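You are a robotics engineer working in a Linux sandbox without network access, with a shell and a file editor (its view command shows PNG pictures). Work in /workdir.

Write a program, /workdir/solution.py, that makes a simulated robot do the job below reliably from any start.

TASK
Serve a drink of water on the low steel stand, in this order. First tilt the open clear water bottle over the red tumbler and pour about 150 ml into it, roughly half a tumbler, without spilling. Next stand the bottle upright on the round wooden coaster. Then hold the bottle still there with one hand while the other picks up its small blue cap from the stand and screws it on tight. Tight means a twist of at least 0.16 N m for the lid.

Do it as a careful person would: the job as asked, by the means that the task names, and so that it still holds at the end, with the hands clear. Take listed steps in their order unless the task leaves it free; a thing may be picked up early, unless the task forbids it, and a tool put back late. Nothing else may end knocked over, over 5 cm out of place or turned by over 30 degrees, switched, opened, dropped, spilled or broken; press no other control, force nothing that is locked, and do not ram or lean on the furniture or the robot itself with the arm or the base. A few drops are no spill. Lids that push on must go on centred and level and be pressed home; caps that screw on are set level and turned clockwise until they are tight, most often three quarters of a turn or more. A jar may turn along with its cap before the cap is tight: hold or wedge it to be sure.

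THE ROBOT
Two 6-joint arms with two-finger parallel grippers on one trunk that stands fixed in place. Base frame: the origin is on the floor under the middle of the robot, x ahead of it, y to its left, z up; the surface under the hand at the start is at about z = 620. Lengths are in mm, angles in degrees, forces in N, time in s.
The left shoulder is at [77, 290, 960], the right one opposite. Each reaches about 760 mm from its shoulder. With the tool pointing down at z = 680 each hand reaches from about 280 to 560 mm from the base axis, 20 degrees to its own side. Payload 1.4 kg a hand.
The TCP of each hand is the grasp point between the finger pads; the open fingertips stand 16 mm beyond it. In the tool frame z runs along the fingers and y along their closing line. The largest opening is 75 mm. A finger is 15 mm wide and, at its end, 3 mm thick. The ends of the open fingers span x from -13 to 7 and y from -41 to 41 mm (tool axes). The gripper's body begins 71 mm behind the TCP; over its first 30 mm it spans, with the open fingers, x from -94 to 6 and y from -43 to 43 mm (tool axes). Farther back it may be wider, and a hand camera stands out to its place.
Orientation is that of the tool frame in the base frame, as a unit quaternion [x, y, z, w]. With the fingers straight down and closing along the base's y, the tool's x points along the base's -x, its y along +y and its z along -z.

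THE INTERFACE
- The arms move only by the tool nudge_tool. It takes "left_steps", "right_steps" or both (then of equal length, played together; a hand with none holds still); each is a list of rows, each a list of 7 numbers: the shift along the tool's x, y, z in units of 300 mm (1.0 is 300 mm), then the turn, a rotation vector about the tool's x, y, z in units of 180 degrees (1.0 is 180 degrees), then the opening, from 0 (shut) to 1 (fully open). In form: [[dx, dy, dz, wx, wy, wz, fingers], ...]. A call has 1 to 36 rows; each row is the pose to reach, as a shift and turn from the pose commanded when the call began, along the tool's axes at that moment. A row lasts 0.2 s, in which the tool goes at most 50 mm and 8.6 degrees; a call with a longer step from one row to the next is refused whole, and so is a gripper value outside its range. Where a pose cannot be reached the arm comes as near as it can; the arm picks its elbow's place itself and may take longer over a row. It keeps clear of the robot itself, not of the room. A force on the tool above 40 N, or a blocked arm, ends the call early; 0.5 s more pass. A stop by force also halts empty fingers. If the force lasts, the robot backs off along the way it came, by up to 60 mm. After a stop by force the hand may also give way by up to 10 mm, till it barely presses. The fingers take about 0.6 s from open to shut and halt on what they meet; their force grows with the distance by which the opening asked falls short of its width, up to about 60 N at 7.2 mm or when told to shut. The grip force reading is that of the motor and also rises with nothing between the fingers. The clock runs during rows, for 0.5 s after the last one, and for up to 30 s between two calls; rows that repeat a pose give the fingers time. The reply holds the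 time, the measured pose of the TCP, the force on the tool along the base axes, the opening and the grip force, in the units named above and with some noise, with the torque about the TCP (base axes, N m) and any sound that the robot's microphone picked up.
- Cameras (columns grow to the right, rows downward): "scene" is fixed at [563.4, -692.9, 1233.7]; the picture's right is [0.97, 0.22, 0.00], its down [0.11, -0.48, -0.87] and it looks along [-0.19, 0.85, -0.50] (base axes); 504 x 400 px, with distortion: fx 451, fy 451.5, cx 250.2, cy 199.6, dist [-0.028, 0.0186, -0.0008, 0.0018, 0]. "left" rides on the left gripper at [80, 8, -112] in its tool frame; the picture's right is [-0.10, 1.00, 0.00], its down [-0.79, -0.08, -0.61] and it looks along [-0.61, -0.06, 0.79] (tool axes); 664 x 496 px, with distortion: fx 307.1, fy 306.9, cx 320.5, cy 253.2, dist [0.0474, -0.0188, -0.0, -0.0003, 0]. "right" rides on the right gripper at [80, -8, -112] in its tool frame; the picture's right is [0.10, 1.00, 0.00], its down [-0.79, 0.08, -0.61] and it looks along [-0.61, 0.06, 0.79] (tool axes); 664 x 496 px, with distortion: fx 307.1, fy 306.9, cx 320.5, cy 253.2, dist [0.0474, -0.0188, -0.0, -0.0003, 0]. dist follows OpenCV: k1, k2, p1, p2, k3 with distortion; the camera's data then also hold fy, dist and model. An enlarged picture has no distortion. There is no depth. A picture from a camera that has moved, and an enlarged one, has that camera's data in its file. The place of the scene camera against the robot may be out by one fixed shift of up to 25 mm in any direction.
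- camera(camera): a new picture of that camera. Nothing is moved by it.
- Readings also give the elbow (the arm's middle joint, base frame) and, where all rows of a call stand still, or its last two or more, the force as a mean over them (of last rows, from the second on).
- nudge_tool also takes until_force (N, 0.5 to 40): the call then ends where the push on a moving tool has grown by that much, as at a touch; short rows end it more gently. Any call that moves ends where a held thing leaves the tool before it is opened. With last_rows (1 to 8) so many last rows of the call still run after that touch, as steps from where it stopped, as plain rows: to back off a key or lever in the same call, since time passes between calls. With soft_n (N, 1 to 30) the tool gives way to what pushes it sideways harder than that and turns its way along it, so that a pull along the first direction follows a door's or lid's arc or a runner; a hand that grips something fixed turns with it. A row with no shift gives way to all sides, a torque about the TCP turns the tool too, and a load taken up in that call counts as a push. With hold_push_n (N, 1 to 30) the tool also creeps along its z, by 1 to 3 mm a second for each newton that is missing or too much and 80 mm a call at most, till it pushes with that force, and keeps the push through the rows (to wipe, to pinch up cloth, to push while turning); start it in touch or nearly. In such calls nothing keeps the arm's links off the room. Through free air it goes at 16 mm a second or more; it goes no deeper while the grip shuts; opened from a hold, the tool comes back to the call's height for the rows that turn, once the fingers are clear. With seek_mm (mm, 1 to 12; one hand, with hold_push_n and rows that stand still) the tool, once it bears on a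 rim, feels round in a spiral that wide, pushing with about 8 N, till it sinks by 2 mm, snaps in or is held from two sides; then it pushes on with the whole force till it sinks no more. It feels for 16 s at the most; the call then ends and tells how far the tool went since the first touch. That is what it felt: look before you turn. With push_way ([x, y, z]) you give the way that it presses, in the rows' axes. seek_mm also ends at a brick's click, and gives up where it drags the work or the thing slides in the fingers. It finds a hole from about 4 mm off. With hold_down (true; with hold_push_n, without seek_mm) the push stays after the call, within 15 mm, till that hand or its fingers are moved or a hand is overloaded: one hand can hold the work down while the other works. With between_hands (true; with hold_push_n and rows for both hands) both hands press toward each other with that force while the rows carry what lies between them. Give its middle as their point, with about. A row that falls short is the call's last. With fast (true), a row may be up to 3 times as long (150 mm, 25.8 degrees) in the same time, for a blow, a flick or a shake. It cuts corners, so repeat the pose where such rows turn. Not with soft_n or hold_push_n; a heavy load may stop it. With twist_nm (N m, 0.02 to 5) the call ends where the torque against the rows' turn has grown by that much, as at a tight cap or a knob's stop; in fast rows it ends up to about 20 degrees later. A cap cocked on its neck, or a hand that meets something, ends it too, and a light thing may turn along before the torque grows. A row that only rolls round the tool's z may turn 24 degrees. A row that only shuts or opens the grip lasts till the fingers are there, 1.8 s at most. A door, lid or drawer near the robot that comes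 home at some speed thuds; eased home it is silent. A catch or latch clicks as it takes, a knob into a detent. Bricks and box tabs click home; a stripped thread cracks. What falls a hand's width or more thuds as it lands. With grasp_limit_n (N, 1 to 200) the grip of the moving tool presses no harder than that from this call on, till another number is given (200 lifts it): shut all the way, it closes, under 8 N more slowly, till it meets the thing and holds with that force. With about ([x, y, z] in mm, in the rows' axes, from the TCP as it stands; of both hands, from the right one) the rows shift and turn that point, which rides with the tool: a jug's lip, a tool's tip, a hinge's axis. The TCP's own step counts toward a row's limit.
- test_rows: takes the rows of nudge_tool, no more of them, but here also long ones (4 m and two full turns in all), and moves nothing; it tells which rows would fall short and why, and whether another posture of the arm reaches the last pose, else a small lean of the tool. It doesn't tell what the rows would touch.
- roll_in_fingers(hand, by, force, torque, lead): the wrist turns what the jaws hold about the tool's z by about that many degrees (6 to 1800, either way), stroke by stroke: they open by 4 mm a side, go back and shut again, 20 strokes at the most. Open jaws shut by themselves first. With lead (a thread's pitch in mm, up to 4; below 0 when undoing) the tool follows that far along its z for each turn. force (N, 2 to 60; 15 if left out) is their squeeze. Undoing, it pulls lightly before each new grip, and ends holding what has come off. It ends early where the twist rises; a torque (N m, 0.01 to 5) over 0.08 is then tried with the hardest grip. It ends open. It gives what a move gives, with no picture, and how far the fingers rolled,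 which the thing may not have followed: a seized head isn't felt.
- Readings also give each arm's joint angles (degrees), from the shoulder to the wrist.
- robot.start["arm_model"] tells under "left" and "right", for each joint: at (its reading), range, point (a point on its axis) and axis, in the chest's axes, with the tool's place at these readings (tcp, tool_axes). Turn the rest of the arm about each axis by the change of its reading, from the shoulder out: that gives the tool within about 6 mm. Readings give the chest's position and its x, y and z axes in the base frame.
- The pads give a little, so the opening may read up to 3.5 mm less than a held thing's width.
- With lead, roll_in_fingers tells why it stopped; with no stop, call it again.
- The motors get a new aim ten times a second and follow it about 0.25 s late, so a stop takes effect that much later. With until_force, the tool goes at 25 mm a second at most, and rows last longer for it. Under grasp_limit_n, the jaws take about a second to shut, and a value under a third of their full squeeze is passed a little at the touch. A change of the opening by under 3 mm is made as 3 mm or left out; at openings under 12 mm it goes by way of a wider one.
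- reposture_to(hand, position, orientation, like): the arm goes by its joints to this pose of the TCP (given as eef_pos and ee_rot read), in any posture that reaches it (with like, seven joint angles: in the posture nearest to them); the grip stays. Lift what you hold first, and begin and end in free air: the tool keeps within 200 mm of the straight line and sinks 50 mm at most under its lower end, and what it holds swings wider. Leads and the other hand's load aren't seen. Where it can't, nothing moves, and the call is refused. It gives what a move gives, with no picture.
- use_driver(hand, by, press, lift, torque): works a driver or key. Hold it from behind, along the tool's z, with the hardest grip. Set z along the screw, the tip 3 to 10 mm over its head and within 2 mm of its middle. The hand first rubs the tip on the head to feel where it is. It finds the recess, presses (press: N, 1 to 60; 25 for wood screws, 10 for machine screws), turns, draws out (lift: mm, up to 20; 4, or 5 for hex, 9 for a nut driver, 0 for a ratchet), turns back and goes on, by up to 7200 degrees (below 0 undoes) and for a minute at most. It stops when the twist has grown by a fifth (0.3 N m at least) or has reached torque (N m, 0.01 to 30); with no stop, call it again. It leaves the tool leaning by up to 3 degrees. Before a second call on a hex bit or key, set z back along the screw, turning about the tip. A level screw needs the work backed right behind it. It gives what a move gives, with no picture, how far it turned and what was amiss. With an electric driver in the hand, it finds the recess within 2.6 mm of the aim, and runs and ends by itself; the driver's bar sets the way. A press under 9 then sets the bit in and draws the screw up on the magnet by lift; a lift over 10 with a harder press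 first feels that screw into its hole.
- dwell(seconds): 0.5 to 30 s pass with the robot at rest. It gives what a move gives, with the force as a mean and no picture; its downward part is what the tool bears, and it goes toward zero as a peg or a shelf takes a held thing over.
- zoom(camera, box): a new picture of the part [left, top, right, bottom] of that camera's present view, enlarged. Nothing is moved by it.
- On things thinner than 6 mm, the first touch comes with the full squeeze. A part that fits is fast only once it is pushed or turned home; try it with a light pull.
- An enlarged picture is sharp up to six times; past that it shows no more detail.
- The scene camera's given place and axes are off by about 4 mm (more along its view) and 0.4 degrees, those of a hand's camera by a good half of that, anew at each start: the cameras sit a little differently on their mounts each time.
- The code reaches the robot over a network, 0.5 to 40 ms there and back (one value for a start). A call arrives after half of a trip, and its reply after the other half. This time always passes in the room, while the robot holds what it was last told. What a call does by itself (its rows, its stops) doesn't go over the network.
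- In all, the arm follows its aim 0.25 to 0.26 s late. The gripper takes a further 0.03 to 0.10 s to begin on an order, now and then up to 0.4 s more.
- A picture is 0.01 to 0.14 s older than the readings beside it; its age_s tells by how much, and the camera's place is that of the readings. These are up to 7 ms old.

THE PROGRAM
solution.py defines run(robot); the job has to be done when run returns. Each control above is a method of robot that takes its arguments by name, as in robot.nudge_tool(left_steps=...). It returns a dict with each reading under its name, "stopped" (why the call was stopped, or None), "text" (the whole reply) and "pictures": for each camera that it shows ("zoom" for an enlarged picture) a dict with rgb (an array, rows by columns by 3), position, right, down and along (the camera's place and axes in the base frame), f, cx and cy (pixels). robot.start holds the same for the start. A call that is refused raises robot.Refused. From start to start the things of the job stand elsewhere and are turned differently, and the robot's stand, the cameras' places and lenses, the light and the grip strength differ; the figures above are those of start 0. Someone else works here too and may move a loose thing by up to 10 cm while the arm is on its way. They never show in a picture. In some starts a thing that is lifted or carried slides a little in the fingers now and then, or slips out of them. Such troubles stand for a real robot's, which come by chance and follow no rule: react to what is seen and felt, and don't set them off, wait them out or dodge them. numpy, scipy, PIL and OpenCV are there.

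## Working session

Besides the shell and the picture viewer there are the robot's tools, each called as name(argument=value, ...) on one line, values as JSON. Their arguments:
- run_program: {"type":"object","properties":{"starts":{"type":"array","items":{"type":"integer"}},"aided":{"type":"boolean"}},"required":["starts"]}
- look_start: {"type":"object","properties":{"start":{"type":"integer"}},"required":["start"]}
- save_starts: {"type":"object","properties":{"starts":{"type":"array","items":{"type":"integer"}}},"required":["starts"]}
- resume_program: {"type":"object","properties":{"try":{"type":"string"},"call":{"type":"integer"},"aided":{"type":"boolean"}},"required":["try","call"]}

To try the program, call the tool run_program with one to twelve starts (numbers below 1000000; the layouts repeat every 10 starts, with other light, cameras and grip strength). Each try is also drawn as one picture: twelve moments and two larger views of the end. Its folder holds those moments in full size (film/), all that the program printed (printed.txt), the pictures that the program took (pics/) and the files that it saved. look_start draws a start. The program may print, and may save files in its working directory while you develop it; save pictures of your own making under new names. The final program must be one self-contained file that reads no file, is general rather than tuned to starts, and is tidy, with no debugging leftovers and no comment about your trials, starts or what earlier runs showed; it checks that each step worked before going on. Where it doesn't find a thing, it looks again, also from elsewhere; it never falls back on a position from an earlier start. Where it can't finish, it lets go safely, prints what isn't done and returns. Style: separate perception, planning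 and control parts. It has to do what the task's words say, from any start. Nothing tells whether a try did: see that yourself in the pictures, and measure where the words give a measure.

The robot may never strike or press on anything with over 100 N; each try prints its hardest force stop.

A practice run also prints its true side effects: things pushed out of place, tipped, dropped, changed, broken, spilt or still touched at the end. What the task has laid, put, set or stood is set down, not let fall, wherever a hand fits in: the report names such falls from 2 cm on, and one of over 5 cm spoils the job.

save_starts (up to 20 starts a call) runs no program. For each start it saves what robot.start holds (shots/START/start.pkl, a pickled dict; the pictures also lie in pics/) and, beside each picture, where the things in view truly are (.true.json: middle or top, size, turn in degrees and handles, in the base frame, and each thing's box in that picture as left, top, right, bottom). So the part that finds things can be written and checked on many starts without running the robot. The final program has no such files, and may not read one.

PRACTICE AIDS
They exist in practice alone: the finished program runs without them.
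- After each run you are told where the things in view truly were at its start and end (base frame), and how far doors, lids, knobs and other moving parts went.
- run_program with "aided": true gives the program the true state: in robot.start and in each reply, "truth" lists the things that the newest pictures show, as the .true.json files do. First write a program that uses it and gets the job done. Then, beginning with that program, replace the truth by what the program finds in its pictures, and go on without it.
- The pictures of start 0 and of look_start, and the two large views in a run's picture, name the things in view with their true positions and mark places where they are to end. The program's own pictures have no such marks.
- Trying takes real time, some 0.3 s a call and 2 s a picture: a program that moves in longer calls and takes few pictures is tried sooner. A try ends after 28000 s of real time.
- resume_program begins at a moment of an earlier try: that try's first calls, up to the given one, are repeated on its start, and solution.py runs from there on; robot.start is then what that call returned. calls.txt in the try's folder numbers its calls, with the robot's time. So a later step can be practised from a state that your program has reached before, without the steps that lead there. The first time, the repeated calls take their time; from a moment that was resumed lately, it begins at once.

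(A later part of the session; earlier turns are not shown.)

run_program(starts=[3,5,7,8,12,14,16,19,20], aided=true)

```text
start 3: the program ran to its end; ended at 442 s after 426 calls; force stops 0; side effects: none; picture: runs/033_start3/film.png
truly, at the start (base frame, mm): water bottle middle [516.0, 154.0, 726.0], turned 179.0 degrees; tumbler middle [701.0, 43.0, 678.0], turned 167.0 degrees; coaster middle [422.0, -67.0, 622.0], turned -86.0 degrees; lid middle [609.0, -120.0, 626.0], turned 0.0 degrees
truly, at the end (base frame, mm): water bottle middle [412.0, -72.0, 731.0], turned 131.0 degrees; tumbler middle [703.0, 42.0, 678.0], turned 167.0 degrees; coaster middle [421.0, -64.0, 622.0], turned -85.0 degrees; lid middle [412.0, -72.0, 835.0], turned -165.0 degrees
The tumbler holds about 143 ml.
Trying again: the cap does not get tight.
Trying again: the right arm did not follow.
Trying again: there is no room to screw the cap on.
Trying again: there is no room to screw the cap on.
Stopped: there is no room to screw the cap on. Not done: screwing the cap on, taking the hands away.

start 5: the program ran to its end; ended at 86 s after 86 calls; force stops 0; side effects: none; picture: runs/033_start5/film.png
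truly, at the start (base frame, mm): water bottle middle [489.0, 311.0, 726.0], turned -123.0 degrees; tumbler middle [747.0, 146.0, 678.0], turned 66.0 degrees; coaster middle [490.0, 110.0, 622.0], turned -76.0 degrees
truly, at the end (base frame, mm): water bottle middle [501.0, 302.0, 726.0], turned -135.0 degrees; tumbler middle [747.0, 146.0, 678.0], turned 66.0 degrees; coaster middle [490.0, 110.0, 622.0], turned -76.0 degrees; lid middle [600.0, -4.0, 626.0], turned 0.0 degrees
Trying again: a pose is out of the left arm's reach.
Trying again: a pose is out of the left arm's reach.
Trying again: there is no room to pour.
Trying again: there is no room to pour.
Stopped: there is no room to pour. Not done: pouring the water, standing the bottle on the coaster, screwing the cap on, taking the hands away.

start 7: the program ran to its end; ended at 284 s after 247 calls; force stops 0; side effects: none; picture: runs/033_start7/film.png
truly, at the start (base frame, mm): water bottle middle [554.0, 206.0, 726.0], turned -1.0 degrees; tumbler middle [731.0, 185.0, 678.0], turned 133.0 degrees; coaster middle [606.0, 47.0, 622.0], turned 55.0 degrees
truly, at the end (base frame, mm): water bottle middle [605.0, 51.0, 731.0], turned -39.0 degrees; tumbler middle [731.0, 185.0, 678.0], turned 133.0 degrees; coaster middle [605.0, 49.0, 622.0], turned 55.0 degrees; lid middle [605.0, 51.0, 835.0], turned 119.0 degrees
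The tumbler holds about 161 ml.
Done: the water is poured, and the bottle stands on the coaster with its cap tight.

start 8: the program ran to its end; ended at 290 s after 268 calls; force stops 1, the hardest at 41 N; side effects: water bottle is still touched; water bottle/cap is still touched; picture: runs/033_start8/film.png
truly, at the start (base frame, mm): water bottle middle [393.0, 237.0, 726.0], turned -14.0 degrees; tumbler middle [430.0, 133.0, 678.0], turned -18.0 degrees; coaster middle [383.0, -23.0, 622.0], turned 170.0 degrees; lid middle [443.0, -170.0, 626.0], turned 0.0 degrees
truly, at the end (base frame, mm): water bottle middle [388.0, -26.0, 734.0], turned -119.0 degrees; tumbler middle [430.0, 133.0, 678.0], turned -18.0 degrees; coaster middle [383.0, -22.0, 622.0], turned 169.0 degrees; lid middle [402.0, -21.0, 836.0], turned 155.0 degrees
The tumbler holds about 147 ml.
Trying again: the right arm did not follow.
Trying again: there is no room to screw the cap on.
Trying again: there is no room to screw the cap on.
Trying again: there is no room to screw the cap on.
Stopped: there is no room to screw the cap on. Not done: screwing the cap on, taking the hands away.

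start 12: the program ran to its end; ended at 321 s after 298 calls; force stops 0; side effects: none; picture: runs/033_start12/film.png
truly, at the start (base frame, mm): water bottle middle [607.0, 301.0, 726.0], turned -9.0 degrees; tumbler middle [671.0, 116.0, 678.0], turned -64.0 degrees; coaster middle [502.0, 140.0, 622.0], turned 167.0 degrees; lid middle [550.0, -85.0, 626.0], turned 0.0 degrees
truly, at the end (base frame, mm): water bottle middle [487.0, 130.0, 731.0], turned -96.0 degrees; tumbler middle [679.0, 114.0, 678.0], turned -61.0 degrees; coaster middle [498.0, 152.0, 622.0], turned 170.0 degrees; lid middle [487.0, 130.0, 835.0], turned 128.0 degrees
Trying again: the left arm was stopped: stopped in row 5 (left hand): the held thing left the tool; the commanded pose is now the measured one.
The tumbler holds about 170 ml.
Done: the water is poured, and the bottle stands on the coaster with its cap tight.

start 14: the program ran to its end; ended at 511 s after 472 calls; force stops 0; side effects: water bottle tipped; picture: runs/033_start14/film.png
truly, at the start (base frame, mm): water bottle middle [623.0, 301.0, 726.0], turned -1.0 degrees; tumbler middle [610.0, 56.0, 678.0], turned 94.0 degrees; coaster middle [531.0, -70.0, 622.0], turned 23.0 degrees
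truly, at the end (base frame, mm): water bottle middle [587.0, -265.0, 652.0], turned -23.0 degrees; tumbler middle [610.0, 56.0, 678.0], turned 94.0 degrees; coaster middle [541.0, -68.0, 622.0], turned 22.0 degrees; lid middle [546.0, -360.0, 652.0], turned -24.0 degrees
Trying again: the left arm did not follow.
The tumbler holds about 157 ml.
Trying again: the fingers missed the cap.
Trying again: the left hand has no free way.
Trying again: the left arm did not follow.
Trying again: the left arm did not follow.
Stopped: the bottle cannot be found. Not done: screwing the cap on, taking the hands away.

start 16: the program ran to its end; ended at 430 s after 425 calls; force stops 0; side effects: none; picture: runs/033_start16/film.png
truly, at the start (base frame, mm): water bottle middle [681.0, 161.0, 726.0], turned -70.0 degrees; tumbler middle [656.0, 59.0, 678.0], turned -169.0 degrees; coaster middle [557.0, -75.0, 622.0], turned -157.0 degrees
truly, at the end (base frame, mm): water bottle middle [552.0, -73.0, 731.0], turned -116.0 degrees; tumbler middle [656.0, 59.0, 678.0], turned -169.0 degrees; coaster middle [555.0, -75.0, 622.0], turned -157.0 degrees; lid middle [552.0, -73.0, 835.0], turned 172.0 degrees
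The tumbler holds about 176 ml.
Trying again: a pose is out of the right arm's reach.
Trying again: a pose is out of the right arm's reach.
Trying again: the right arm did not follow.
Trying again: a pose is out of the right arm's reach.
Done: the water is poured, and the bottle stands on the coaster with its cap tight.

start 19: the program ran to its end; ended at 468 s after 375 calls; force stops 0; side effects: spilled 115 ml or g; something was spilt; picture: runs/033_start19/film.png
truly, at the start (base frame, mm): water bottle middle [564.0, 117.0, 726.0], turned -1.0 degrees; tumbler middle [650.0, 216.0, 678.0], turned -44.0 degrees; coaster middle [442.0, -10.0, 622.0], turned 31.0 degrees; lid middle [550.0, -105.0, 626.0], turned 0.0 degrees
truly, at the end (base frame, mm): water bottle middle [566.0, 118.0, 726.0], turned -1.0 degrees; tumbler middle [654.0, 215.0, 678.0], turned -45.0 degrees; coaster middle [442.0, -10.0, 622.0], turned 31.0 degrees; lid middle [550.0, -105.0, 626.0], turned 0.0 degrees
Trying again: the bottle gives no more water.
Trying again: the left arm did not follow.
Trying again: the bottle gives no more water.
Trying again: the bottle gives no more water.
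Stopped: the bottle gives no more water. Not done: pouring the water, standing the bottle on the coaster, screwing the cap on, taking the hands away.

start 20: the program ran to its end; ended at 297 s after 262 calls; force stops 0; side effects: none; picture: runs/033_start20/film.png
truly, at the start (base frame, mm): water bottle middle [407.0, 92.0, 726.0], turned -17.0 degrees; tumbler middle [622.0, 100.0, 678.0], turned -149.0 degrees; coaster middle [440.0, -56.0, 622.0], turned -19.0 degrees; lid middle [500.0, -220.0, 626.0], turned 0.0 degrees
truly, at the end (base frame, mm): water bottle middle [434.0, -52.0, 731.0], turned -40.0 degrees; tumbler middle [622.0, 100.0, 678.0], turned -149.0 degrees; coaster middle [438.0, -55.0, 622.0], turned -19.0 degrees; lid middle [434.0, -52.0, 835.0], turned 163.0 degrees
The tumbler holds about 149 ml.
Done: the water is poured, and the bottle stands on the coaster with its cap tight.
```

```bash
cd /workdir && cut -c1-190 runs/033_start3/log.txt | sed -n '1,400p' | awk 'NR>25' | head -150
```

```text
   72 pour 79.04 True 88.69 88.69
   72   look#72 l tum[4 3 0] bot[0 3 0]79/79 miss: [ 1.4  6.1 -2.6  1.4  0.7  3.7]
   72   look#76 r tum[3 3 0] bot[1 2 0]79/79 miss: [ 4.  -6.8 -9.7  0.7  4.8  1. ]
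   80 pour 80.88 True 131.56 131.56
   80   look#80 l tum[4 3 0] bot[1 2 0]81/81 miss: [ 2.   5.4 -2.9  1.7  0.7  3.8]
   80   look#82 r tum[4 3 0] miss:bot [ 4.1 -6.8 -9.7  0.7  4.8  1. ]
   86 pour 81.58 True 144.37 144.37
   92   look#89 l tum[3 4 0] bot[ 1  3 -1]70/70 miss: [ 1.3  4.8 -2.9  1.8  0.9  3.7]
   92   look#93 r tum[3 3 0] bot[1 3 0]70/70 miss: [ 4.4 -6.9 -9.7  0.6  4.7  0.9]
  100   look#96 l bot[ 4 -1  2]2/2 miss: [ 1.   3.6 -1.9  1.7  0.7  3.5]
  100 plan set the bottle down [8 0] 
  100 plan watch the coaster [121] 
  104   look#99 r coa[3 1 0] tum[3 2 0] cap[4 3 0] miss:bot [ 4.5 -4.  -5.1 -1.7  2.8  2.9]
  111   look#102 l bot[-2 -4 -1]2/1 miss:coa [ 0.6  2.3 -1.4  1.8  0.7  3.5]
  111   look#106 r coa[2 1 0] bot[ 3 -3  1]2/2 miss: [ 2.8 -4.3 -5.4 -1.7  2.7  3. ]
  115   look#110 l bot[ 3 -3  0]1/0 miss:coa [ 5.2  3.4  0.3  1.1 -1.   2.8]
  115   look#114 r coa[3 1 0] bot[ 3 -1  1]1/1 miss: [ 3.2 -4.8 -5.6 -1.8  2.7  3. ]
  122   look#123 r coa[ 2 -2  0] bot[ 2 -2  0] miss: [ 3.3 -4.8 -7.4 -1.9  2.5  3. ]
  122 stood [1.  1.6 5.1]
  122   look#124 l bot[ 2 -1  0] miss: [ 4.7  4.3  1.  -0.3 -0.3  3.5]
  126 shut left 59.20
  129 plan pick up the cap [22 0] 
  133   look#133 r tum[5 5 0] cap[1 3 0] miss:coa,bot [-0.8 -8.3 -3.9  0.4  4.5  1. ]
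  136   look#137 r tum[3 2 0] cap[2 2 0] miss:coa,bot [-0.9 -4.9 -8.5  1.3  4.7  0.7]
  143 shut right 30.40
  145 plan screw the cap on [35] 
  152   look#148 r bot[ 4 -1  0] miss: [ 0.9 -7.6 -5.9  0.   5.4  1.6]
  152    at neck#149 bot[ 3  0 -1] cap[-1  3 -3]6/3
  156    at neck#153 bot[2 2 1] cap[ 0  2 -2]6/0
  171    at neck#158 bot[1 1 0] cap[-1  1 -1]1/0
  171 neck [-0.8 -0.5 -4.5] 0.47
  177 stroke [0.04 0.10 0.07 0.13 0.10] [-1.6  1.8  6.5]
  177    at neck#164 bot[0 6 3] cap[-2  3  3]0/0
  177 neck [ 2.  -0.7 -5.5] 0.39
  184    at neck#169 bot[-1  5  3] cap[-1  4  2]
  184 regrip [ 0.6 -0.5 -5.2] [ 4.3 -4.2 -8.2]
  185    at neck#171 bot[-1  5  3] cap[-1  5  3]
  185 regrip [ 0.1 -0.7 -5.2] [ 0.1  1.2 -0. ]
  187 shut right 30.70
  193 stroke [0.12 0.07 0.06 0.11 0.19] [-1.5  2.1  5.7]
  193    at neck#178 bot[ 0 10  5] cap[-2  7  5]1/1
  193 neck [ 4.3 -1.1 -6.2] 0.88
  199    at neck#182 bot[-3 10  4] cap[-1  7  5]
  199 regrip [ 3.4 -0.5 -5.7] [ 1.9 -2.4 -6.5]
  200    at neck#184 bot[-1  9  5] cap[-1  8  4]
  200 regrip [ 0.8 -1.1 -6. ] [-0.3  1.3 -0.2]
  202 shut right 30.70
  208 stroke [0.02 0.04 0.04 0.11 0.09] [-1.4  2.7  5.2]
  208    at neck#191 bot[ 0 13  7] cap[-3  9  8]1/1
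  208 neck [ 5.4 -1.4 -7. ] 0.90
  214    at neck#195 bot[-2 11  7] cap[-2  9  6]
  214 regrip [ 1.3 -1.4 -6.9] [ 1.  -2.  -5.5]
  216    at neck#198 bot[-2 12  7] cap[-2 10  7]
  216 regrip [ 2.  -1.7 -6.9] [ 2.4  1.  -0. ]
  218    at neck#201 bot[-2 12  7] cap[-2 10  6]
  218 regrip [ 1.6 -1.6 -6.8] [-0.2  1.1  0.4]
  220 shut right 30.70
  226 stroke [0.10 0.11 0.09 0.09 0.12] [-1.   1.6  5.3]
  226    at neck#208 bot[ 0 15  8] cap[-3 11  8]1/1
  226 neck [ 5.7 -1.2 -8.2] 1.31
  232    at neck#213 bot[-3 14  7] cap[-3 11  7]
  232 regrip [ 2.9 -2.1 -7.7] [-0.1 -2.6 -5.3]
  233    at neck#215 bot[-3 14  7] cap[-2 11  6]
  233 regrip [ 3.4 -2.  -7.7] [ 2.3 -0.6 -0.6]
  235    at neck#218 bot[-3 15  7] cap[-3 12  6]
  235 regrip [ 2.8 -2.3 -7.6] [-0.8  0.3 -0.7]
  237 shut right 30.70
  243 stroke [0.09 0.10 0.15 0.18 0.25] [-1.5  0.7  5.7]
  243    at neck#225 bot[ 0 17  9] cap[-3 11 10]1/1
  243 neck [ 8.6 -1.4 -9.2] 0.77
  246 pull [-2.1 -3.   1.7]
  253    at neck#233 bot[-3 15  8] cap[-3 13  8]
  253 regrip [ 2.5 -2.6 -8.3] [-1.1 -1.9 -5.6]
  254    at neck#235 bot[-1 14  8] cap[-1 12  7]
  254 regrip [ 2.9 -2.5 -8.4] [ 1.5 -0.7 -0.7]
  256 shut right 30.70
  258 tight [0.37 0.75]
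  258    at neck#239 bot[-2 16  9] cap[-2 12  9]1/1
  258 neck [ 4.2 -2.4 -9. ] 1.07
  261 pull [-0.9 -0.9  1.9]
  265    at neck#246 bot[-3 15  9] cap[-3 11  8]
  265 regrip [ 4.3 -2.7 -8.7] [ 3.3 -1.1 -4.8]
  266    at neck#248 bot[-2 15  9] cap[-2 11  7]
  266 regrip [ 4.1 -2.9 -8.7] [ 1.   0.1 -0.7]
  269 shut right 30.70
  270 tight [0.66]
  270    at neck#251 bot[-3 17  9] cap[-2 11  9]1/2
  270 neck [ 5.2 -2.6 -8.9] 2.40
  272 pull [-1.4 -1.9  1.7]
  276    at neck#258 bot[-3 15  9] cap[-3 12  8]
  276 regrip [ 3.3 -3.  -8.8] [ 0.5  0.2 -1.1]
  278 shut right 30.70
  280 tight [0.68]
  280    at neck#261 bot[-2 17  9] cap[-2 13  8]1/1
  280 neck [ 4.2 -3.2 -8.9] 1.08
  282 pull [-1.1 -0.9  1.8]
  286    at neck#268 bot[-3 16  9] cap[-3 12  8]
  286 regrip [ 4.1 -3.  -8.8] [ 0.9 -3.7 -2.2]
  287    at neck#271 bot[-4 17  9] cap[-3 13  8]
  287 regrip [ 4.7 -3.  -8.6] [-0.   0.3  1.4]
  290 shut right 30.70
  291 tight [0.68]
  291    at neck#274 bot[-2 18  9] cap[-2 13  9]0/1
  291 neck [ 4.5 -3.1 -8.8] 0.65
  293 pull [-1.9 -1.2  1.5]
  297    at neck#281 bot[-4 18  8] cap[-3 13  8]
  297 regrip [ 4.8 -2.9 -8.6] [ 0.3 -0.7 -1.6]
  300 shut right 30.70
  301 tight [0.69]
  301    at neck#284 bot[-2 19  8] cap[-2 13  8]0/2
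  301 neck [ 5.3 -3.  -8.9] 1.67
  303 pull [-0.4 -1.3  1.8]
  308    at neck#292 bot[-2 18  8] cap[-2 14  8]
  308 regrip [ 4.3 -3.2 -8.5] [-0.2  2.  -0.8]
  309    at neck#294 bot[-3 20  8] cap[-2 15  8]
  309 regrip [ 5.7 -2.8 -8.4] [-0.1  1.3  0.3]
  311 shut right 30.70
  312 tight [0.66]
  312    at neck#297 bot[-2 21  8] cap[-2 13  9]0/2
  312 neck [ 7.7 -3.  -8.3] 1.83
  315 pull [-0.9 -2.1  1.5]
  318    at neck#304 bot[-4 21  6] cap[-2 13  8]
  318 regrip [ 7.9 -3.4 -8. ] [ 0.3 -3.2 -1.8]
  320    at neck#307 bot[-4 22  7] cap[-2 15  9]
  320 regrip [ 7.9 -2.6 -7.8] [2.7 1.4 1.5]
  321    at neck#309 bot[-4 21  7] cap[-3 15  8]
  321 regrip [ 5.5 -2.3 -7.8] [ 0.3  0.6 -2.3]
  323    at neck#312 bot[-5 23  7] cap[-3 15 10]
  323 regrip [ 8.8 -2.1 -7.4] [ 0.4 -0.4  2.9]
  325 shut right 30.70
  326 tight [0.63]
  326    at neck#315 bot[-4 24  6] cap[-1 12 10]0/3
  326 neck [ 9.9 -2.2 -7.3] 2.51
  329 pull [-1.4 -1.   1.7]
  333    at neck#323 bot[-5 22  5] cap[-2 14  9]
  333 regrip [ 7.7 -2.  -6.7] [-1.6  3.  -3. ]
  335    at neck#326 bot[-7 23  5] cap[-3 13  9]
  335 regrip [ 9.6 -2.3 -6.5] [-0.6 -1.  -0.4]
  337 shut right 30.70
  338 tight [0.61]
  338    at neck#329 bot[-6 23  6] cap[-2 12  9]0/2
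  338 neck [ 8.2 -1.3 -6.8] 1.59
  341 pull [-0.7 -1.7  2.5]
  345    at neck#337 bot[-7 23  6] cap[-2 12  9]
  345 regrip [10.5 -1.9 -6.4] [1.8 0.2 0.5]
  348 shut right 30.90
  349 tight [0.65]
  349    at neck#340 bot[-5 23  6] cap[-3 14  9]0/1
  349 neck [ 7.7 -1.1 -6.6] 1.47
  352 pull [-1.  -0.9  1.6]
```

```bash
cd /workdir && cut -c1-190 runs/033_start5/log.txt; echo; cut -c1-190 runs/033_start19/log.txt | head -60
```

```text
    3   look#3 r coa[-1 10  0] tum[-3 15 -1] bot[-5  8  1] cap[ 1 13  0] miss: [ 0.6  0.6 -3.   0.1  4.   0.3]
    7   look#5 l coa[7 4 0] tum[10  1  0] bot[6 4 1] cap[8 3 0] miss: [-1.1  3.1  3.8  0.9 -3.7 -1.8]
    8 plan grasp the bottle [28] 
   14   look#10 l bot[5 4 1] miss:coa,tum,cap [-0.4  2.3 -4.8  2.5  1.8 -3.3]
   16   look#14 l bot[5 2 1] miss:coa,tum,cap [-0.7  3.5 -6.6  2.4  2.  -3.9]
   18   look#19 l bot[4 2 1] miss:coa,tum,cap [-0.2  4.  -6.   2.3  1.9 -4.1]
   22 shut left 60.60
   22   look#23 l bot[ 3  4 -2]1/1 miss: [-0.2  3.7 -5.6  2.3  1.9 -4.1]
   25   look#27 l bot[ 4  2 -1]0/0 miss: [-0.2  3.6 -5.4  2.3  1.9 -4.1]
   27   look#29 l bot[5 3 0]1/1 miss: [-0.1  3.4 -5.2  2.3  1.9 -4.1]
   27 plan pour [186] tum12
   27 plan watch the tumbler [90] 
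   30   look#32 r tum[ 2  5 -1] bot[3 4 2]1/1 miss:coa,cap [ 4.4 -2.9 -6.5  1.2  5.4  1.8]
   36   look#34 l tum[ 3 -1 -1] bot[12  3 -5]6/2 miss: [-1.3  7.4  0.6  3.2  0.3 -4.5]
   36   look#38 r tum[ 4  0 -1] bot[ 7  2 -1]6/4 miss: [ 4.3 -4.7 -4.5  1.9  6.   2.5]
   42   look#40 l bot[ 5 -2  0]48/47 miss:tum [-4.5  4.8  3.1  0.9 -0.  -3.4]
   42   look#44 r tum[ 4  0 -1] bot[6 0 0]48/47 miss: [ 4.8 -5.4 -4.2  1.6  6.   2.4]
   44   look#46 l tum[ 4  1 -1] bot[ 6 -2 -2]56/56 miss: [-4.1  5.4  2.6 -1.4 -3.  -2.4]
   44   look#50 r tum[ 4  0 -1] miss:bot [ 5.1 -5.2 -4.7  1.5  5.9  2.4]
   46 TROUBLE a pose is out of the left arm's reach
   46 plan pour [477] tum12,jt8
   46 plan watch the tumbler [94] 
   47   look#55 r coa[6 5 0] tum[ 6 -2 -1] bot[6 2 1]46/46 cap[7 3 0] miss: [ 5.1 -5.  -9.5  1.4  5.1  2. ]
   56   look#59 l tum[ 5  0 -1] bot[ 8  0 -3]4/1 miss: [-3.1  1.3  1.3  0.4 -2.2 -2.4]
   56   look#61 r tum[ 5 -1 -1] miss:bot [ 4.9 -4.4 -9.7  1.4  5.   2.1]
   61   look#63 l tum[ 8  1 -1] bot[ 8 -4 -2]47/46 miss: [-6.2 -1.4  4.4 -0.6 -2.8 -1.2]
   61   look#65 r tum[ 6  0 -1] miss:bot [ 6.4 -3.6 -9.7  1.3  5.   2.1]
   63   look#67 l bot[11 -5 -2]57/56 miss:tum [-6.  -1.6  4.1 -0.8 -2.8 -1.3]
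   63   look#71 r tum[ 6  0 -1] miss:bot [ 6.3 -3.5 -9.7  1.3  5.   2.1]
   65 TROUBLE a pose is out of the left arm's reach
   65 TROUBLE there is no room to pour
   65 TROUBLE there is no room to pour
   65 TROUBLE there is no room to pour
   75   look#78 l bot[0 2 6]5/1 miss: [-3.3 -0.9  2.2 -0.8 -2.8 -1.3]
   86 END

    3   look#3 r coa[ 7 -9  0] bot[ 13 -14   1] cap[  1 -14   0] miss:tum [-0.4  0.3 -0.6  4.1 -2.1 -2.8]
    7   look#5 l coa[ 0 -4  0] tum[ 4 -6 -1] bot[ 1 -7  1] cap[-1 -7  0] miss: [ 0.3 -1.2 -5.2  1.   0.3  2.1]
    8 plan grasp the bottle [13] 
   11   look#10 l coa[-1 -5  0] tum[ 6 -7 -1] bot[ 0 -4  1] cap[  0 -12   0] miss: [ 0.4  0.2 -3.4  1.5 -0.5  1.3]
   14   look#15 l coa[-2 -7  0] tum[ 6 -7 -1] bot[-1 -3  1] cap[-2 -8  0] miss: [ 1.8 -0.2 -4.7  1.   0.6  0.3]
   15   look#19 l bot[-2 -4  1] cap[-4 -7  0] miss:coa,tum [ 2.5 -0.5 -4.5  1.1  0.7  0.7]
   20 shut left 59.80
   20   look#24 l bot[ 0 -5  1]1/1 miss: [ 2.4 -0.5 -4.3  1.1  0.7  0.7]
   23   look#28 l bot[ 2 -3  3]1/1 miss: [ 2.4 -0.5 -4.3  1.1  0.7  0.7]
   25   look#30 l bot[ 1 -2  4]0/0 miss: [ 2.3 -0.5 -4.   1.1  0.7  0.7]
   25 plan pour [460] tum13
   25 plan watch the tumbler [142] jt14
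   29   look#33 r coa[-2 -6  0] tum[ 6 -8 -1] bot[ 3 -5  1]0/1 miss:cap [-2.3  2.1 -2.6  3.4  0.7 -5.1]
   33   look#35 l tum[ 7 -6 -1] bot[ -1 -11   2]1/2 miss: [ 0.7 -4.4 -6.3  0.5  2.   2.2]
   33   look#39 r tum[  5 -10  -1] bot[  1 -11  -1]1/2 miss: [-2.6  3.1 -2.5  3.4  0.8 -5.1]
   39   look#41 l bot[ 5 -6  2]48/47 miss:tum [ 2.5 -3.4 -6.4  0.1  1.2  2.5]
   39   look#45 r tum[  5 -10  -1] bot[ 4 -7 -1]48/46 miss: [-2.   3.6 -2.4  3.4  0.8 -5.2]
   40   look#47 l tum[ 6 -8 -1] bot[ 4 -8 -2]57/56 miss: [  0.7  -6.5 -10.3   0.    1.7   3.2]
   40   look#49 r tum[ 5 -9 -1] miss:bot [-2.   4.2 -2.3  3.4  0.8 -5.2]
   57 pour 72.06 True 45.14 45.14
   57   look#55 l tum[ 6 -9 -1] bot[ 3 -7 -2]73/71 miss: [ 0.2 -6.4 -9.4 -0.1  1.8  3. ]
   57   look#57 r tum[ 6 -9 -1] miss:bot [-1.9  4.2 -2.4  3.4  0.9 -5.2]
   66 pour 76.47 True 63.65 63.65
   66   look#61 l tum[ 6 -8 -1] bot[ 3 -7 -2]77/76 miss: [ 0.1 -6.2 -8.9 -0.2  1.8  2.9]
   66   look#63 r tum[ 6 -9 -1] miss:bot [-1.9  4.2 -2.4  3.5  1.  -5.2]
   74 pour 79.04 True 99.97 99.97
   74   look#67 l tum[ 6 -9 -1] bot[ 3 -6 -1]80/79 miss: [-0.1 -6.4 -8.6 -0.2  1.9  2.9]
   74   look#69 r tum[ 6 -9 -1] miss:bot [-1.9  4.3 -2.3  3.6  0.9 -5.3]
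   81 pour 80.88 True 125.95 125.95
   81   look#73 l bot[ 3 -6 -1]81/80 miss:tum [-0.1 -6.4 -8.6 -0.2  1.9  2.9]
   81   look#75 r tum[  6 -10  -1] miss:bot [-2.   4.3 -2.2  3.6  1.  -5.2]
   87 pour 81.79 True 140.08 140.08
   87   look#79 l bot[ 3 -6 -2]83/82 miss:tum [-0.1 -6.4 -8.5 -0.1  1.9  2.9]
   87   look#81 r tum[ 6 -9 -1] miss:bot [-2.1  4.2 -2.2  3.7  1.  -5.3]
   94 pour 82.16 True 138.65 138.65
   94   look#85 l bot[ 3 -6 -2]83/82 miss:tum [-0.  -6.4 -8.4 -0.1  1.9  2.9]
   94   look#87 r tum[  6 -10  -1] miss:bot [-2.2  4.2 -2.3  3.7  1.  -5.3]
  101 pour 82.57 True 180.53 180.53
  106   look#94 l tum[ 7 -9 -1] bot[  1 -12   3]71/71 miss: [-0.8 -7.5 -3.8 -1.2  1.8  2.6]
  106   look#96 r tum[ 7 -8 -1] miss:bot [-1.8  4.7 -2.   3.7  0.9 -5.3]
  120 pour 82.96 True 138.65 138.65
  120   look#101 l tum[ 7 -7 -1] bot[ 2 -8  4]82/82 miss: [-0.7 -7.4 -3.6 -1.2  2.   2.6]
  120   look#103 r tum[ 6 -8 -1] miss:bot [-1.9  4.9 -2.1  3.7  1.  -5.2]
  127 pour 83.36 True 138.65 138.65
  127   look#107 l tum[ 7 -6 -1] bot[  0 -11   7]84/83 miss: [ -1.8 -10.7   0.8  -2.6   1.8   2.8]
  127   look#109 r tum[ 6 -7 -1] miss:bot [-1.3  6.  -2.   3.7  1.  -5.3]
  134 pour 83.76 True None 147.73
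  139   look#116 l bot[  0 -13   8]73/72 miss:tum [ -1.7 -10.4   0.8  -2.6   1.9   2.7]
  139   look#118 r tum[ 7 -7 -1] miss:bot [-1.4  5.9 -1.9  3.7  1.  -5.2]
  153 pour 84.11 True 139.36 139.36
  153   look#123 l tum[ 8 -5 -1] bot[ -1 -12  14]85/84 miss: [ -3.  -12.2   8.   -3.2   1.8   2.6]
  153   look#125 r tum[ 7 -6 -1] miss:bot [-0.9  6.8 -2.   3.7  1.  -5.2]
  160 pour 84.48 True None 147.87
  165   look#132 l bot[ -2 -14  14]74/73 miss:tum [ -2.9 -11.8   7.5  -3.2   1.8   2.5]
  165   look#134 r tum[ 7 -6 -1] miss:bot [-1.   6.8 -1.9  3.7  1.  -5.2]
  179 pour 84.89 True 138.65 138.65
  179   look#139 l tum[ 7 -5 -1] bot[ -1 -12  12]85/85 miss: [ -2.9 -11.4   6.4  -3.2   1.9   2.5]
  179   look#141 r tum[ 8 -5 -1] miss:bot [-1.1  6.7 -1.7  3.9  1.  -5.2]
  186 pour 85.28 True None 147.73
  191   look#148 l tum[ 7 -7 -1] bot[  1 -11   7]73/75 miss: [-0.8 -7.6  0.7 -1.9  2.   1.9]
```

```bash
cd /workdir && cut -c1-200 runs/033_start8/log.txt | awk '$1>=95' | head -90
```

```text
   99 plan set the bottle down [9 0] tum9
   99 plan watch the coaster [133] 
  101   look#93 r coa[-2 -3  0] tum[-3 -7  0] cap[-3 -5  0] miss:bot [ 1.4 -0.4 -7.  -1.3  3.4  0.2]
  110   look#96 l bot[-4  7  6]5/1 miss:coa [ 1.   0.6  0.2  6.5 -2.9  6. ]
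  110   look#100 r coa[-2 -1  0] bot[-4  1  2]5/3 miss: [ 1.5  1.5 -6.9 -1.3  3.3  0.2]
  113   look#103 l bot[-5  1  1]2/0 miss:coa [ 1.  -4.8 -3.9  5.9 -0.2  6. ]
  113   look#107 r coa[-3  0  0] bot[-2 -2  1]2/1 miss: [ 0.9  2.3 -7.  -1.4  3.3  0.2]
  118   look#115 r coa[-3 -2  0] bot[-3 -3  0] miss: [ 0.8  2.7 -8.6 -1.3  3.2  0.1]
  118 stood [0.4 1.2 5.1]
  118   look#116 l bot[-2 -2  0] miss: [ 2.9 -8.6 -4.7  5.3  0.7  6.4]
  123 shut left 59.40
  127 plan pick up the cap [28 0] 
  129   look#127 r coa[-2  1  0] cap[-4 -3  0] miss:tum,bot [-2.   1.2 -7.8 -1.1  3.6 -0.8]
  132   look#131 r coa[-4 -2  0] bot[-2 -1 -1] cap[-4 -2  0] miss:tum [ 1.2  0.7 -8.7 -0.7  4.1 -1. ]
  140 shut right 30.60
  141 plan screw the cap on [36] 
  147   look#142 r bot[-1 -1  0] miss: [-0.4  0.8 -7.4 -2.   4.1  0.3]
  147    at neck#143 bot[ 0 -2  1] cap[-2  0 -3]2/3
  150    at neck#147 bot[ 0 -2  1] cap[ 0 -1 -1]4/0
  167    at neck#153 bot[-1 -1  1] cap[-1 -1 -1]0/1
  167 neck [ 0.3 -0.2 -4.6] 1.41
  173 stroke [0.07 0.10 0.12 0.09 0.14] [-8.5  4.   5.1]
  173    at neck#159 bot[-4  5  2] cap[-6 -1  3]0/2
  173 neck [ 6.4 -1.3 -5. ] 1.78
  179    at neck#163 bot[-4  0  4] cap[-3 -1  3]
  179 regrip [ 2.3 -0.1 -5.6] [ 8.1 -4.8 -5.1]
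  180    at neck#165 bot[-3  2  4] cap[-2 -1  3]
  180 regrip [ 1.9 -0.3 -5.5] [ 0.9 -0.3 -0.5]
  182 shut right 31.00
  188 stroke [-0.05 0.06 0.07 0.14 0.16] [-7.6  3.8  4.5]
  188    at neck#172 bot[-5  6  6] cap[-7  0  6]0/2
  188 neck [ 6.  -0.9 -6.1] 1.70
  194    at neck#177 bot[-5  4  6] cap[-4  1  5]
  194 regrip [ 3.5 -0.6 -6.6] [ 6.8 -3.8 -5. ]
  195    at neck#179 bot[-5  4  6] cap[-3  1  5]
  195 regrip [ 3.6 -0.9 -6.6] [ 1.2 -1.3 -0.8]
  198 shut right 30.60
  204 stroke [0.09 0.06 0.11 0.14 0.08] [-7.7  3.7  4.6]
  204    at neck#186 bot[-6  8  7] cap[-8  3  8]0/3
  204 neck [ 5.4 -0.9 -7.2] 2.57
  209    at neck#190 bot[-7  7  8] cap[-5  3  7]
  209 regrip [ 5.6 -1.  -7.7] [ 7.8 -6.2 -5.5]
  211    at neck#193 bot[-9 10  8] cap[-6  4  8]
  211 regrip [ 7.2 -0.6 -7.3] [-0.8  0.4  2.4]
  212    at neck#195 bot[-9 10  8] cap[-6  5  8]
  212 regrip [ 7.  -0.6 -7.3] [-0.5  0.8 -1.4]
  214 shut right 30.60
  220 stroke [0.13 0.07 0.09 0.10 0.12] [-6.1  2.   2.7]
  220    at neck#202 bot[-8 13  8] cap[-10   7   8]0/2
  220 neck [ 7.3 -0.4 -8.2] 1.82
  223 pull [-2.2 -3.1  1.8]
  230    at neck#210 bot[-11  13   6] cap[-6  5  8]
  230 regrip [10.1 -1.4 -8.1] [ 3.1 -3.8 -4.4]
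  232    at neck#213 bot[-11  14   6] cap[-6  5  8]
  232 regrip [11.9 -1.4 -8. ] [ 0.8  0.3 -1.3]
  234 shut right 30.60
  240 stroke [0.09 0.09 0.09 0.08 0.13] [-5.8  2.6  3.2]
  240    at neck#220 bot[-8 15  8] cap[-10   6  10]0/2
  240 neck [10.8 -0.3 -9.3] 1.82
  243 pull [-2.3 -2.8  1.7]
  250    at neck#228 bot[-10  14   7] cap[-7  5  9]
  250 regrip [10.7 -0.9 -9.1] [ 3.3 -1.6 -5.7]
  252    at neck#231 bot[-12  16   6] cap[-6  5  9]
  252 regrip [13.  -0.5 -8.8] [ 0.8 -0.7 -0.2]
  254 shut right 30.60
  258 tight [0.28 0.33 0.65]
  258    at neck#236 bot[-10  19   6] cap[-8  5  9]1/1
  258 neck [14.7 -0.6 -9.1] 0.81
  260 pull [-0.5 -2.3  1.5]
  266    at neck#244 bot[-15  19   5] cap[-7  5  9]
  266 regrip [16.8 -1.1 -9. ] [ 5.1 -2.8 -2.9]
  268    at neck#247 bot[-16  22   3] cap[-6  5  9]
  268 regrip [20.2 -0.7 -8.6] [1.1 1.1 0.4]
  270 shut right 30.60
  271 tight [0.76]
  271    at neck#250 bot[-17  24   2] cap[-6  3 10]1/1
  271 neck [23.2 -0.9 -8.2] 0.80
  273   look#254 r bot[-20  26   1] miss: [-3.2 -0.6  3.1 -0.7 -7.5  2.3]
  273    at neck#255 bot[-21  28   0] cap[-7  2 10]2/3
  277    at neck#259 bot[-21  29   3] cap[-8  6 11]4/2
  279 TROUBLE the right arm did not follow
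  279 TROUBLE there is no room to screw the cap on
  279 TROUBLE there is no room to screw the cap on
  279 TROUBLE there is no room to screw the cap on
  279 TROUBLE there is no room to screw the cap on
  283 STOP nudge_tool stopped in row 14 (right hand): the force on the tool passed its limit at 41 N (the readings are from after the stop); the commanded pose is now the measured one | time_s: 282.7 
  290 END
```

```bash
cd /workdir && cut -c1-200 runs/033_start14/log.txt | grep -v "at neck" | head -130
```

```text
    3   look#3 r coa[0 7 0] tum[-3 10  0] cap[3 9 0] miss:bot [-0.4 -0.   0.   1.4 -3.1 -0.7]
    9   look#7 l coa[ 4 -1  0] tum[ 5 -3 -1] bot[5 0 1] cap[ 5 -2  0] miss: [  0.1   2.3 -12.    2.7   2.8  -6.8]
   11 plan grasp the bottle [20] 
   13   look#12 l bot[-4  3  1] miss:coa,tum,cap [  3.3   0.6 -18.4   2.    4.1  -6.6]
   15   look#16 l bot[-6  3  1] miss:coa,tum,cap [  4.5   0.9 -19.    2.    3.9  -6.4]
   17   look#20 l bot[-7  2  1] miss:coa,tum,cap [  5.4   1.7 -19.4   2.2   3.9  -6.4]
   21 shut left 60.40
   21   look#24 l bot[-6  0  1]0/0 miss: [  5.2   1.6 -18.7   2.2   3.9  -6.4]
   25 TROUBLE the left arm did not follow
   31 plan grasp the bottle [20] 
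   33   look#37 l bot[-1  3  1] miss:coa,tum,cap [  6.7   1.  -19.2   2.5   4.2  -6. ]
   35   look#41 l bot[-4  2  1] miss:coa,tum,cap [  7.6   1.7 -18.6   2.5   3.8  -6.1]
   37   look#45 l bot[-5  2  1] miss:coa,tum,cap [  8.    1.6 -19.7   2.5   3.9  -6.2]
   40 shut left 60.40
   40   look#48 l bot[-4  3  0]0/0 miss: [  7.7   1.6 -18.9   2.5   3.9  -6.2]
   42   look#52 l bot[-3  1  5]0/0 miss: [  7.5   1.5 -18.6   2.5   3.9  -6.2]
   44   look#54 l bot[-3  3  6]0/0 miss: [  7.1   1.4 -17.6   2.5   3.9  -6.2]
   44 plan pour [223] tum12
   44 plan watch the tumbler [114] 
   47   look#57 r coa[2 2 0] tum[2 2 0] bot[-3 -1  5]0/0 miss:cap [-0.7  0.6  0.3  2.2 -1.4  0. ]
   50   look#59 l tum[ 2  0 -1] bot[ 1 -3  4]2/1 miss: [  6.9  -0.4 -19.7   1.3   4.3  -5.2]
   50   look#63 r tum[ 1 -1 -1] bot[-1 -1  2]2/1 miss: [-0.2 -0.7  1.1  2.1 -1.2 -0. ]
   56   look#65 l bot[ 0 -8  9]46/47 miss:tum [  3.8   0.9 -15.4   1.6   3.8  -5.9]
   56   look#69 r tum[ 1 -2  0] bot[-1 -6  1]46/48 miss: [ 0.3 -1.3  1.1  2.1 -1.2 -0.1]
   58   look#71 l tum[ 2 -3  0] bot[-2 -7  1]54/56 miss: [  2.3   3.5 -22.9   1.6   2.4  -3.8]
   58   look#75 r tum[ 1 -3  0] bot[-1 -6  2]54/56 miss: [ 0.2 -1.7  1.   2.1 -1.2 -0.1]
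   75 pour 72.06 True 61.14 61.14
   75   look#81 l tum[ 0 -6 -1] bot[-2 -6  1]71/71 miss: [  3.6   7.4 -21.6   4.2   2.9  -4.3]
   75   look#83 r tum[ 0 -4 -1] miss:bot [-0.1 -2.8  1.7  2.1 -1.1 -0.1]
   84 pour 76.47 True 64.90 64.90
   84   look#87 l tum[-1 -6 -1] bot[-4 -6  2]76/76 miss: [  4.1   8.8 -21.2   4.9   3.3  -4.5]
   84   look#91 r tum[ 0 -4 -1] bot[-5 -5  1]76/76 miss: [ 0.5 -3.3  2.1  2.  -1.  -0.1]
   92 pour 79.04 True 70.60 70.60
   92   look#95 l tum[-2 -6 -1] bot[-5 -5  1]78/78 miss: [  2.7  10.7 -22.4   5.1   3.3  -5.6]
   92   look#99 r tum[ 0 -5 -1] bot[-6 -4  0]78/78 miss: [ 0.6 -4.   2.4  2.  -0.9 -0.2]
  100 pour 80.88 True 111.46 111.46
  100   look#103 l tum[-1 -6 -1] bot[-5 -3  0]80/80 miss: [  2.5  11.9 -22.6   5.5   3.4  -6.1]
  100   look#107 r tum[-1 -5 -1] bot[-5 -3 -1]80/80 miss: [ 0.9 -4.4  2.8  1.9 -0.8 -0.2]
  107 pour 82.33 True 147.98 147.98
  112   look#114 l tum[-1 -3 -1] bot[-4 -1  0]71/71 miss: [  2.5  10.1 -24.7   5.1   3.1  -5.6]
  112   look#118 r tum[ 0 -4 -1] bot[-4 -1 -2]71/71 miss: [ 0.8 -4.1  2.8  1.8 -0.9 -0.2]
  120 plan set the bottle down [11 0] 
  120 plan watch the coaster [109] 
  122   look#122 r coa[ 2 -3  0] tum[ 1 -3  0] cap[ 3 -2  0] miss:bot [ 1.6 -3.5  5.6  2.1 -0.3 -0.3]
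  128   look#125 l bot[ 1 -5 10]2/1 miss:coa [  1.2   5.1 -12.6   5.1   2.8  -5.9]
  128   look#127 r coa[ 2 -2  0] miss:bot [ 1.6 -3.5  5.6  2.1 -0.4 -0.3]
  131   look#130 l bot[ 3 -4 11]2/0 miss:coa [  1.1   4.8 -12.    5.1   2.8  -5.9]
  131   look#134 r coa[ 3 -2  0] bot[ 2 -5  2]2/2 miss: [ 2.1 -3.4  5.8  2.  -0.4 -0.3]
  136   look#142 r coa[ 1 -3  0] bot[ 1 -3  0] miss: [ 1.9 -2.6  4.2  2.  -0.4 -0.3]
  136 stood [ 0.7 -0.3  4.9]
  136   look#143 l bot[ 1 -3  0] miss: [  0.    4.5 -21.4   5.5   3.3  -7.5]
  140 shut left 60.00
  143 plan pick up the cap [22 0] 
  146   look#152 r coa[ 1 -3  0] bot[ 1 -2  0] cap[ 3 -1  0] miss:tum [ 1.  -3.9  5.3  1.  -3.1  0.2]
  150   look#156 r bot[ 0 -2  0] cap[ 5 -1  0] miss:coa,tum [ 0.2 -2.5  8.2  1.5 -3.   0.2]
  157 shut right 30.40
  159 plan screw the cap on [32] arm16
  168   look#169 r bot[ 0 -2  0] miss: [-0.9 -3.1  0.9  2.  -2.1 -0.1]
  187 neck [-3.   1.2  5.9] 0.27
  190 pull [-0.4 -0.5 14.7]
  190   look#185 r bot[ 0 -1 -1] miss: [-2.1 -2.6  0.   2.1 -1.5 -0.9]
  210 neck [ 2.3  0.  -4.9] 0.33
  215 stroke [0.09 0.02 0.09 0.07 0.05] [ 0.4 -1.3 -4.9]
  215 neck [-2.6  0.1 -5.4] 0.75
  221 regrip [ 3.   0.9 -5.4] [-0.8 -2.3  3.5]
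  223 regrip [ 2.9  1.1 -5.2] [-0.8  1.4  0.5]
  225 shut right 30.40
  231 stroke [0.11 0.07 0.06 0.08 0.10] [-1.1 -1.6 -5.5]
  231 neck [-3.8  0.3 -5.6] 0.75
  238 regrip [ 3.5  1.6 -6.1] [ 0.4 -2.4  3.5]
  239 regrip [ 3.8  1.7 -5.9] [-1.8 -0.4 -0.1]
  242 shut right 30.40
  247 stroke [0.09 0.15 0.05 0.08 0.07] [-1.2 -1.9 -5.1]
  247 neck [-4.5  0.7 -6.3] 0.64
  254 regrip [ 3.7  1.9 -6.7] [-0.8 -0.3  3.2]
  254 regrip [ 5.2  1.8 -6.8] [ 0.4 -2.6  0.9]
  256 regrip [ 4.2  1.8 -6.7] [-0.7 -0.   0.5]
  259 shut right 30.40
  264 stroke [0.03 0.11 0.08 0.10 0.11] [ 0.7 -0.9 -4.6]
  264 neck [-3.7  1.3 -6.8] 0.91
  271 regrip [ 5.5  2.6 -7.5] [-3.2 -2.1  4.4]
  273 regrip [ 5.5  2.6 -7.5] [-0.2 -0.6 -0.5]
  275 shut right 30.40
  281 stroke [0.06 0.08 0.09 0.12 0.15] [ 0.6 -2.  -4.7]
  281 neck [-2.7  1.9 -7.4] 0.61
  283 pull [-2.7 -2.1  0.9]
  290 regrip [ 9.4  2.4 -8.3] [-1.  -3.7  1.8]
  292 regrip [10.1  2.6 -8.2] [-0.1  1.   2.2]
  294 regrip [10.2  2.5 -8.1] [ 0.5  1.2 -0. ]
  296 shut right 30.40
  300 tight [0.22 0.37 0.84]
  300 neck [ 7.6  2.3 -7.5] 1.82
  302 pull [-3.3 -2.7  1.1]
  308 regrip [14.6  2.8 -7.9] [-0.4  1.8  1.8]
  309 regrip [14.2  2.2 -7.9] [0.2 1.4 1.3]
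  311 shut right 30.40
  312 tight [0.83]
  312 neck [14.3  2.3 -7.4] 0.14
  315 pull [-1.1 -2.   1.2]
  319 regrip [19.4  2.5 -7.1] [-0.1 -1.5 -2.1]
  321 regrip [19.1  1.2 -7.3] [ 0.4 -1.   1.7]
  323 shut right 30.40
  324 tight [0.82]
  324 neck [15.4  0.6 -7.1] 0.46
  327 pull [-0.2 -1.   1. ]
  332 regrip [16.2  2.1 -7.6] [ 3.4 -2.8  2.2]
  333 regrip [16.1  1.7 -7.2] [ 0.6  0.7 -0.1]
  335 shut right 30.40
  336 tight [0.94]
  336 neck [18.5  2.  -6.7] 2.18
  339 pull [ 0.2 -1.6  1.2]
  343 regrip [15.7  0.7 -6.6] [ 3.2 -1.4  0.1]
  345 regrip [17.4  1.4 -6.7] [-0.7  0.2  0.6]
  347 shut right 30.40
  348 tight [0.82]
  348 neck [18.2  0.2 -6.6] 0.83
  351 pull [-0.3  0.1  1.1]
  355 regrip [17.2  0.3 -6.5] [ 1.8  1.1 -0. ]
  357 regrip [19.6  1.  -6.1] [-0.1  1.2  0.1]
  359 shut right 30.40
  360 tight [0.81]
  360 neck [18.3 -0.4 -6.1] 1.08
  363 pull [-1.  -2.3  0.5]
  367 regrip [16.6 -0.7 -6.2] [ 1.9 -1.1  0.2]
  369 regrip [16.4 -0.1 -6.4] [ 0.1 -1.1 -0.2]
  371 shut right 30.40
  373 tight [0.75]
  373 neck [19.1  0.1 -5.9] 1.03
  375 pull [-0.7 -0.5  0.7]
  380 regrip [20.4 -0.4 -5.8] [ 0.5 -1.  -0.5]
```

```bash
cd /workdir && cat dev/t_neck2.py; cat dev/gg.py; cat dev/mont.py; cat dev/build.py; ls runs/033_start3 | head -20; ls dev
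```

```text
from nk import *
from multiprocessing import Pool
def one(f,reset=True):
    d,sc,v=load(f); t=d['truth']
    tr=np.array(t['cap']['centre'])-t['bottle']['centre']-(0,0,110.1)
    if t['bottle']['tilt']>1 or t['cap']['centre'][2]<830: return None
    if reset:
        rng=np.random.default_rng(1); sc.put('bottle',shift(*sc.foot('bottle')),(2,2,2,.1,.1))
        sc.put('cap',shift(*(sc.foot('bottle')+(0,0,210.3)+tr+rng.normal(0,3,3)))@spin(2,bearing(sc.tool('right')[:3,2])),(2,2,2,.5,.5))
    e=Eyes(None,sc); r=e.fit_neck(v)
    R=spin(2,-bearing(sc.tool('right')[:3,2]))[:3,:3]
    return r,R@tr,t['cap'].get('tilt',0),e.dbg
if __name__=='__main__':
  for run in sys.argv[1:]:
    fs=sorted(glob.glob(run+'/neck*'))
    with Pool(2) as p: res=p.map(one,fs)
    print(run[9:],' '.join('%s:%s'%(f[-7:-4],('%.1f,%.1f'%x[0] if x[0] else 'MISS'+str(np.array(x[3])))+('' if length(x[1][:2])<1.5 and x[1][2]<-2.5 else '*')) for f,x in zip(fs,res) if x and x[1][2]<6),'minscore',np.min([x[3] for x in res if x and x[0]],0))
from nk import *
def loadwall(f):
    d=pickle.load(open(f,'rb')); return d,mkview(d['view'])
def unroll(v,pose,far=False,n=140,H=Gauge.HEIGHTS):
    a=bearing(origin(invert(pose)))+(180-np.linspace(-62,62,n) if far else np.linspace(-62,62,n)); h=H[:,None]
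    return np.nan_to_num(v.sample(v.image,v.project(pose,circle(Gauge.inner_radius(h),h,a))))
if __name__=='__main__':
    rows=[]
    for run in sys.argv[1:]:
        ims=[]
        for f in sorted(glob.glob(run+'/wall*'))[:10]:
            d,v=loadwall(f); w=unroll(v,d['pose'],n=160)[::-1,:,::-1]; w=(w*min(3,200/np.percentile(w,99))).clip(0,255).astype(np.uint8).copy(); w=cv2.resize(w,(160,294))
            for ml in (50,100,150,200):
                z=np.interp(ml,Gauge.volume(Gauge.HEIGHTS),Gauge.HEIGHTS); y=int((104-z)*3); cv2.line(w,(0,y),(8,y),(0,255,0),1)
            cv2.putText(w,'%s %.0f'%(run.split('start')[1],d['tilt']),(12,14),0,.5,(0,255,255),1); ims.append(w)
        rows.append(np.hstack(ims+[np.zeros_like(w)]*(10-len(ims))))
    cv2.imwrite('/tmp/m1.png',np.vstack(rows))
import sys
from PIL import Image, ImageDraw
# usage: mont.py out cols width files...
out,cols,w=sys.argv[1],int(sys.argv[2]),int(sys.argv[3]); fs=sys.argv[4:]
h=int(w*0.76); rows=(len(fs)+cols-1)//cols
M=Image.new('RGB',(w*cols,h*rows))
for i,f in enumerate(fs):
    im=Image.open(f).convert('RGB'); s=min(w/im.width,h/im.height); im=im.resize((int(im.width*s),int(im.height*s)),Image.LANCZOS)
    ImageDraw.Draw(im).text((3,3),'/'.join(f.split('/')[-3::2]),fill=(255,255,0))
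    M.paste(im,((i%cols)*w,(i//cols)*h))
M.save(out)
import glob,sys
s=''.join(open(f).read() for f in sorted(glob.glob('/workdir/src/[a-z]_*.py'))).rstrip()+'\n'
open('/workdir/dev/sol.py','w').write(s)
if len(sys.argv)>1:
    if sys.argv[1]!='clean': s+='\n'+open('/workdir/dev/'+sys.argv[1]+'.py').read()
    open('/workdir/solution.py','w').write(s)
calls.txt
film
film.png
log.txt
neck_149.pkl
neck_153.pkl
neck_158.pkl
neck_164.pkl
neck_169.pkl
neck_171.pkl
neck_178.pkl
neck_182.pkl
neck_184.pkl
neck_191.pkl
neck_195.pkl
neck_198.pkl
neck_201.pkl
neck_208.pkl
neck_213.pkl
neck_215.pkl
__pycache__
ak.py
build.py
cal1.py
cal2.pkl
cal2.py
cal3.py
capx.py
chk.py
chk2.py
ctl.py
dbg.py
exp.py
gg.py
hook.py
kin.py
lib.py
mont.py
nk.py
search0.py
sheet.py
sol.py
state.pkl
state2.pkl
t_find.py
t_neck.py
t_neck2.py
t_plan.py
top.py
util.py
v_neck.py
vis.py
```

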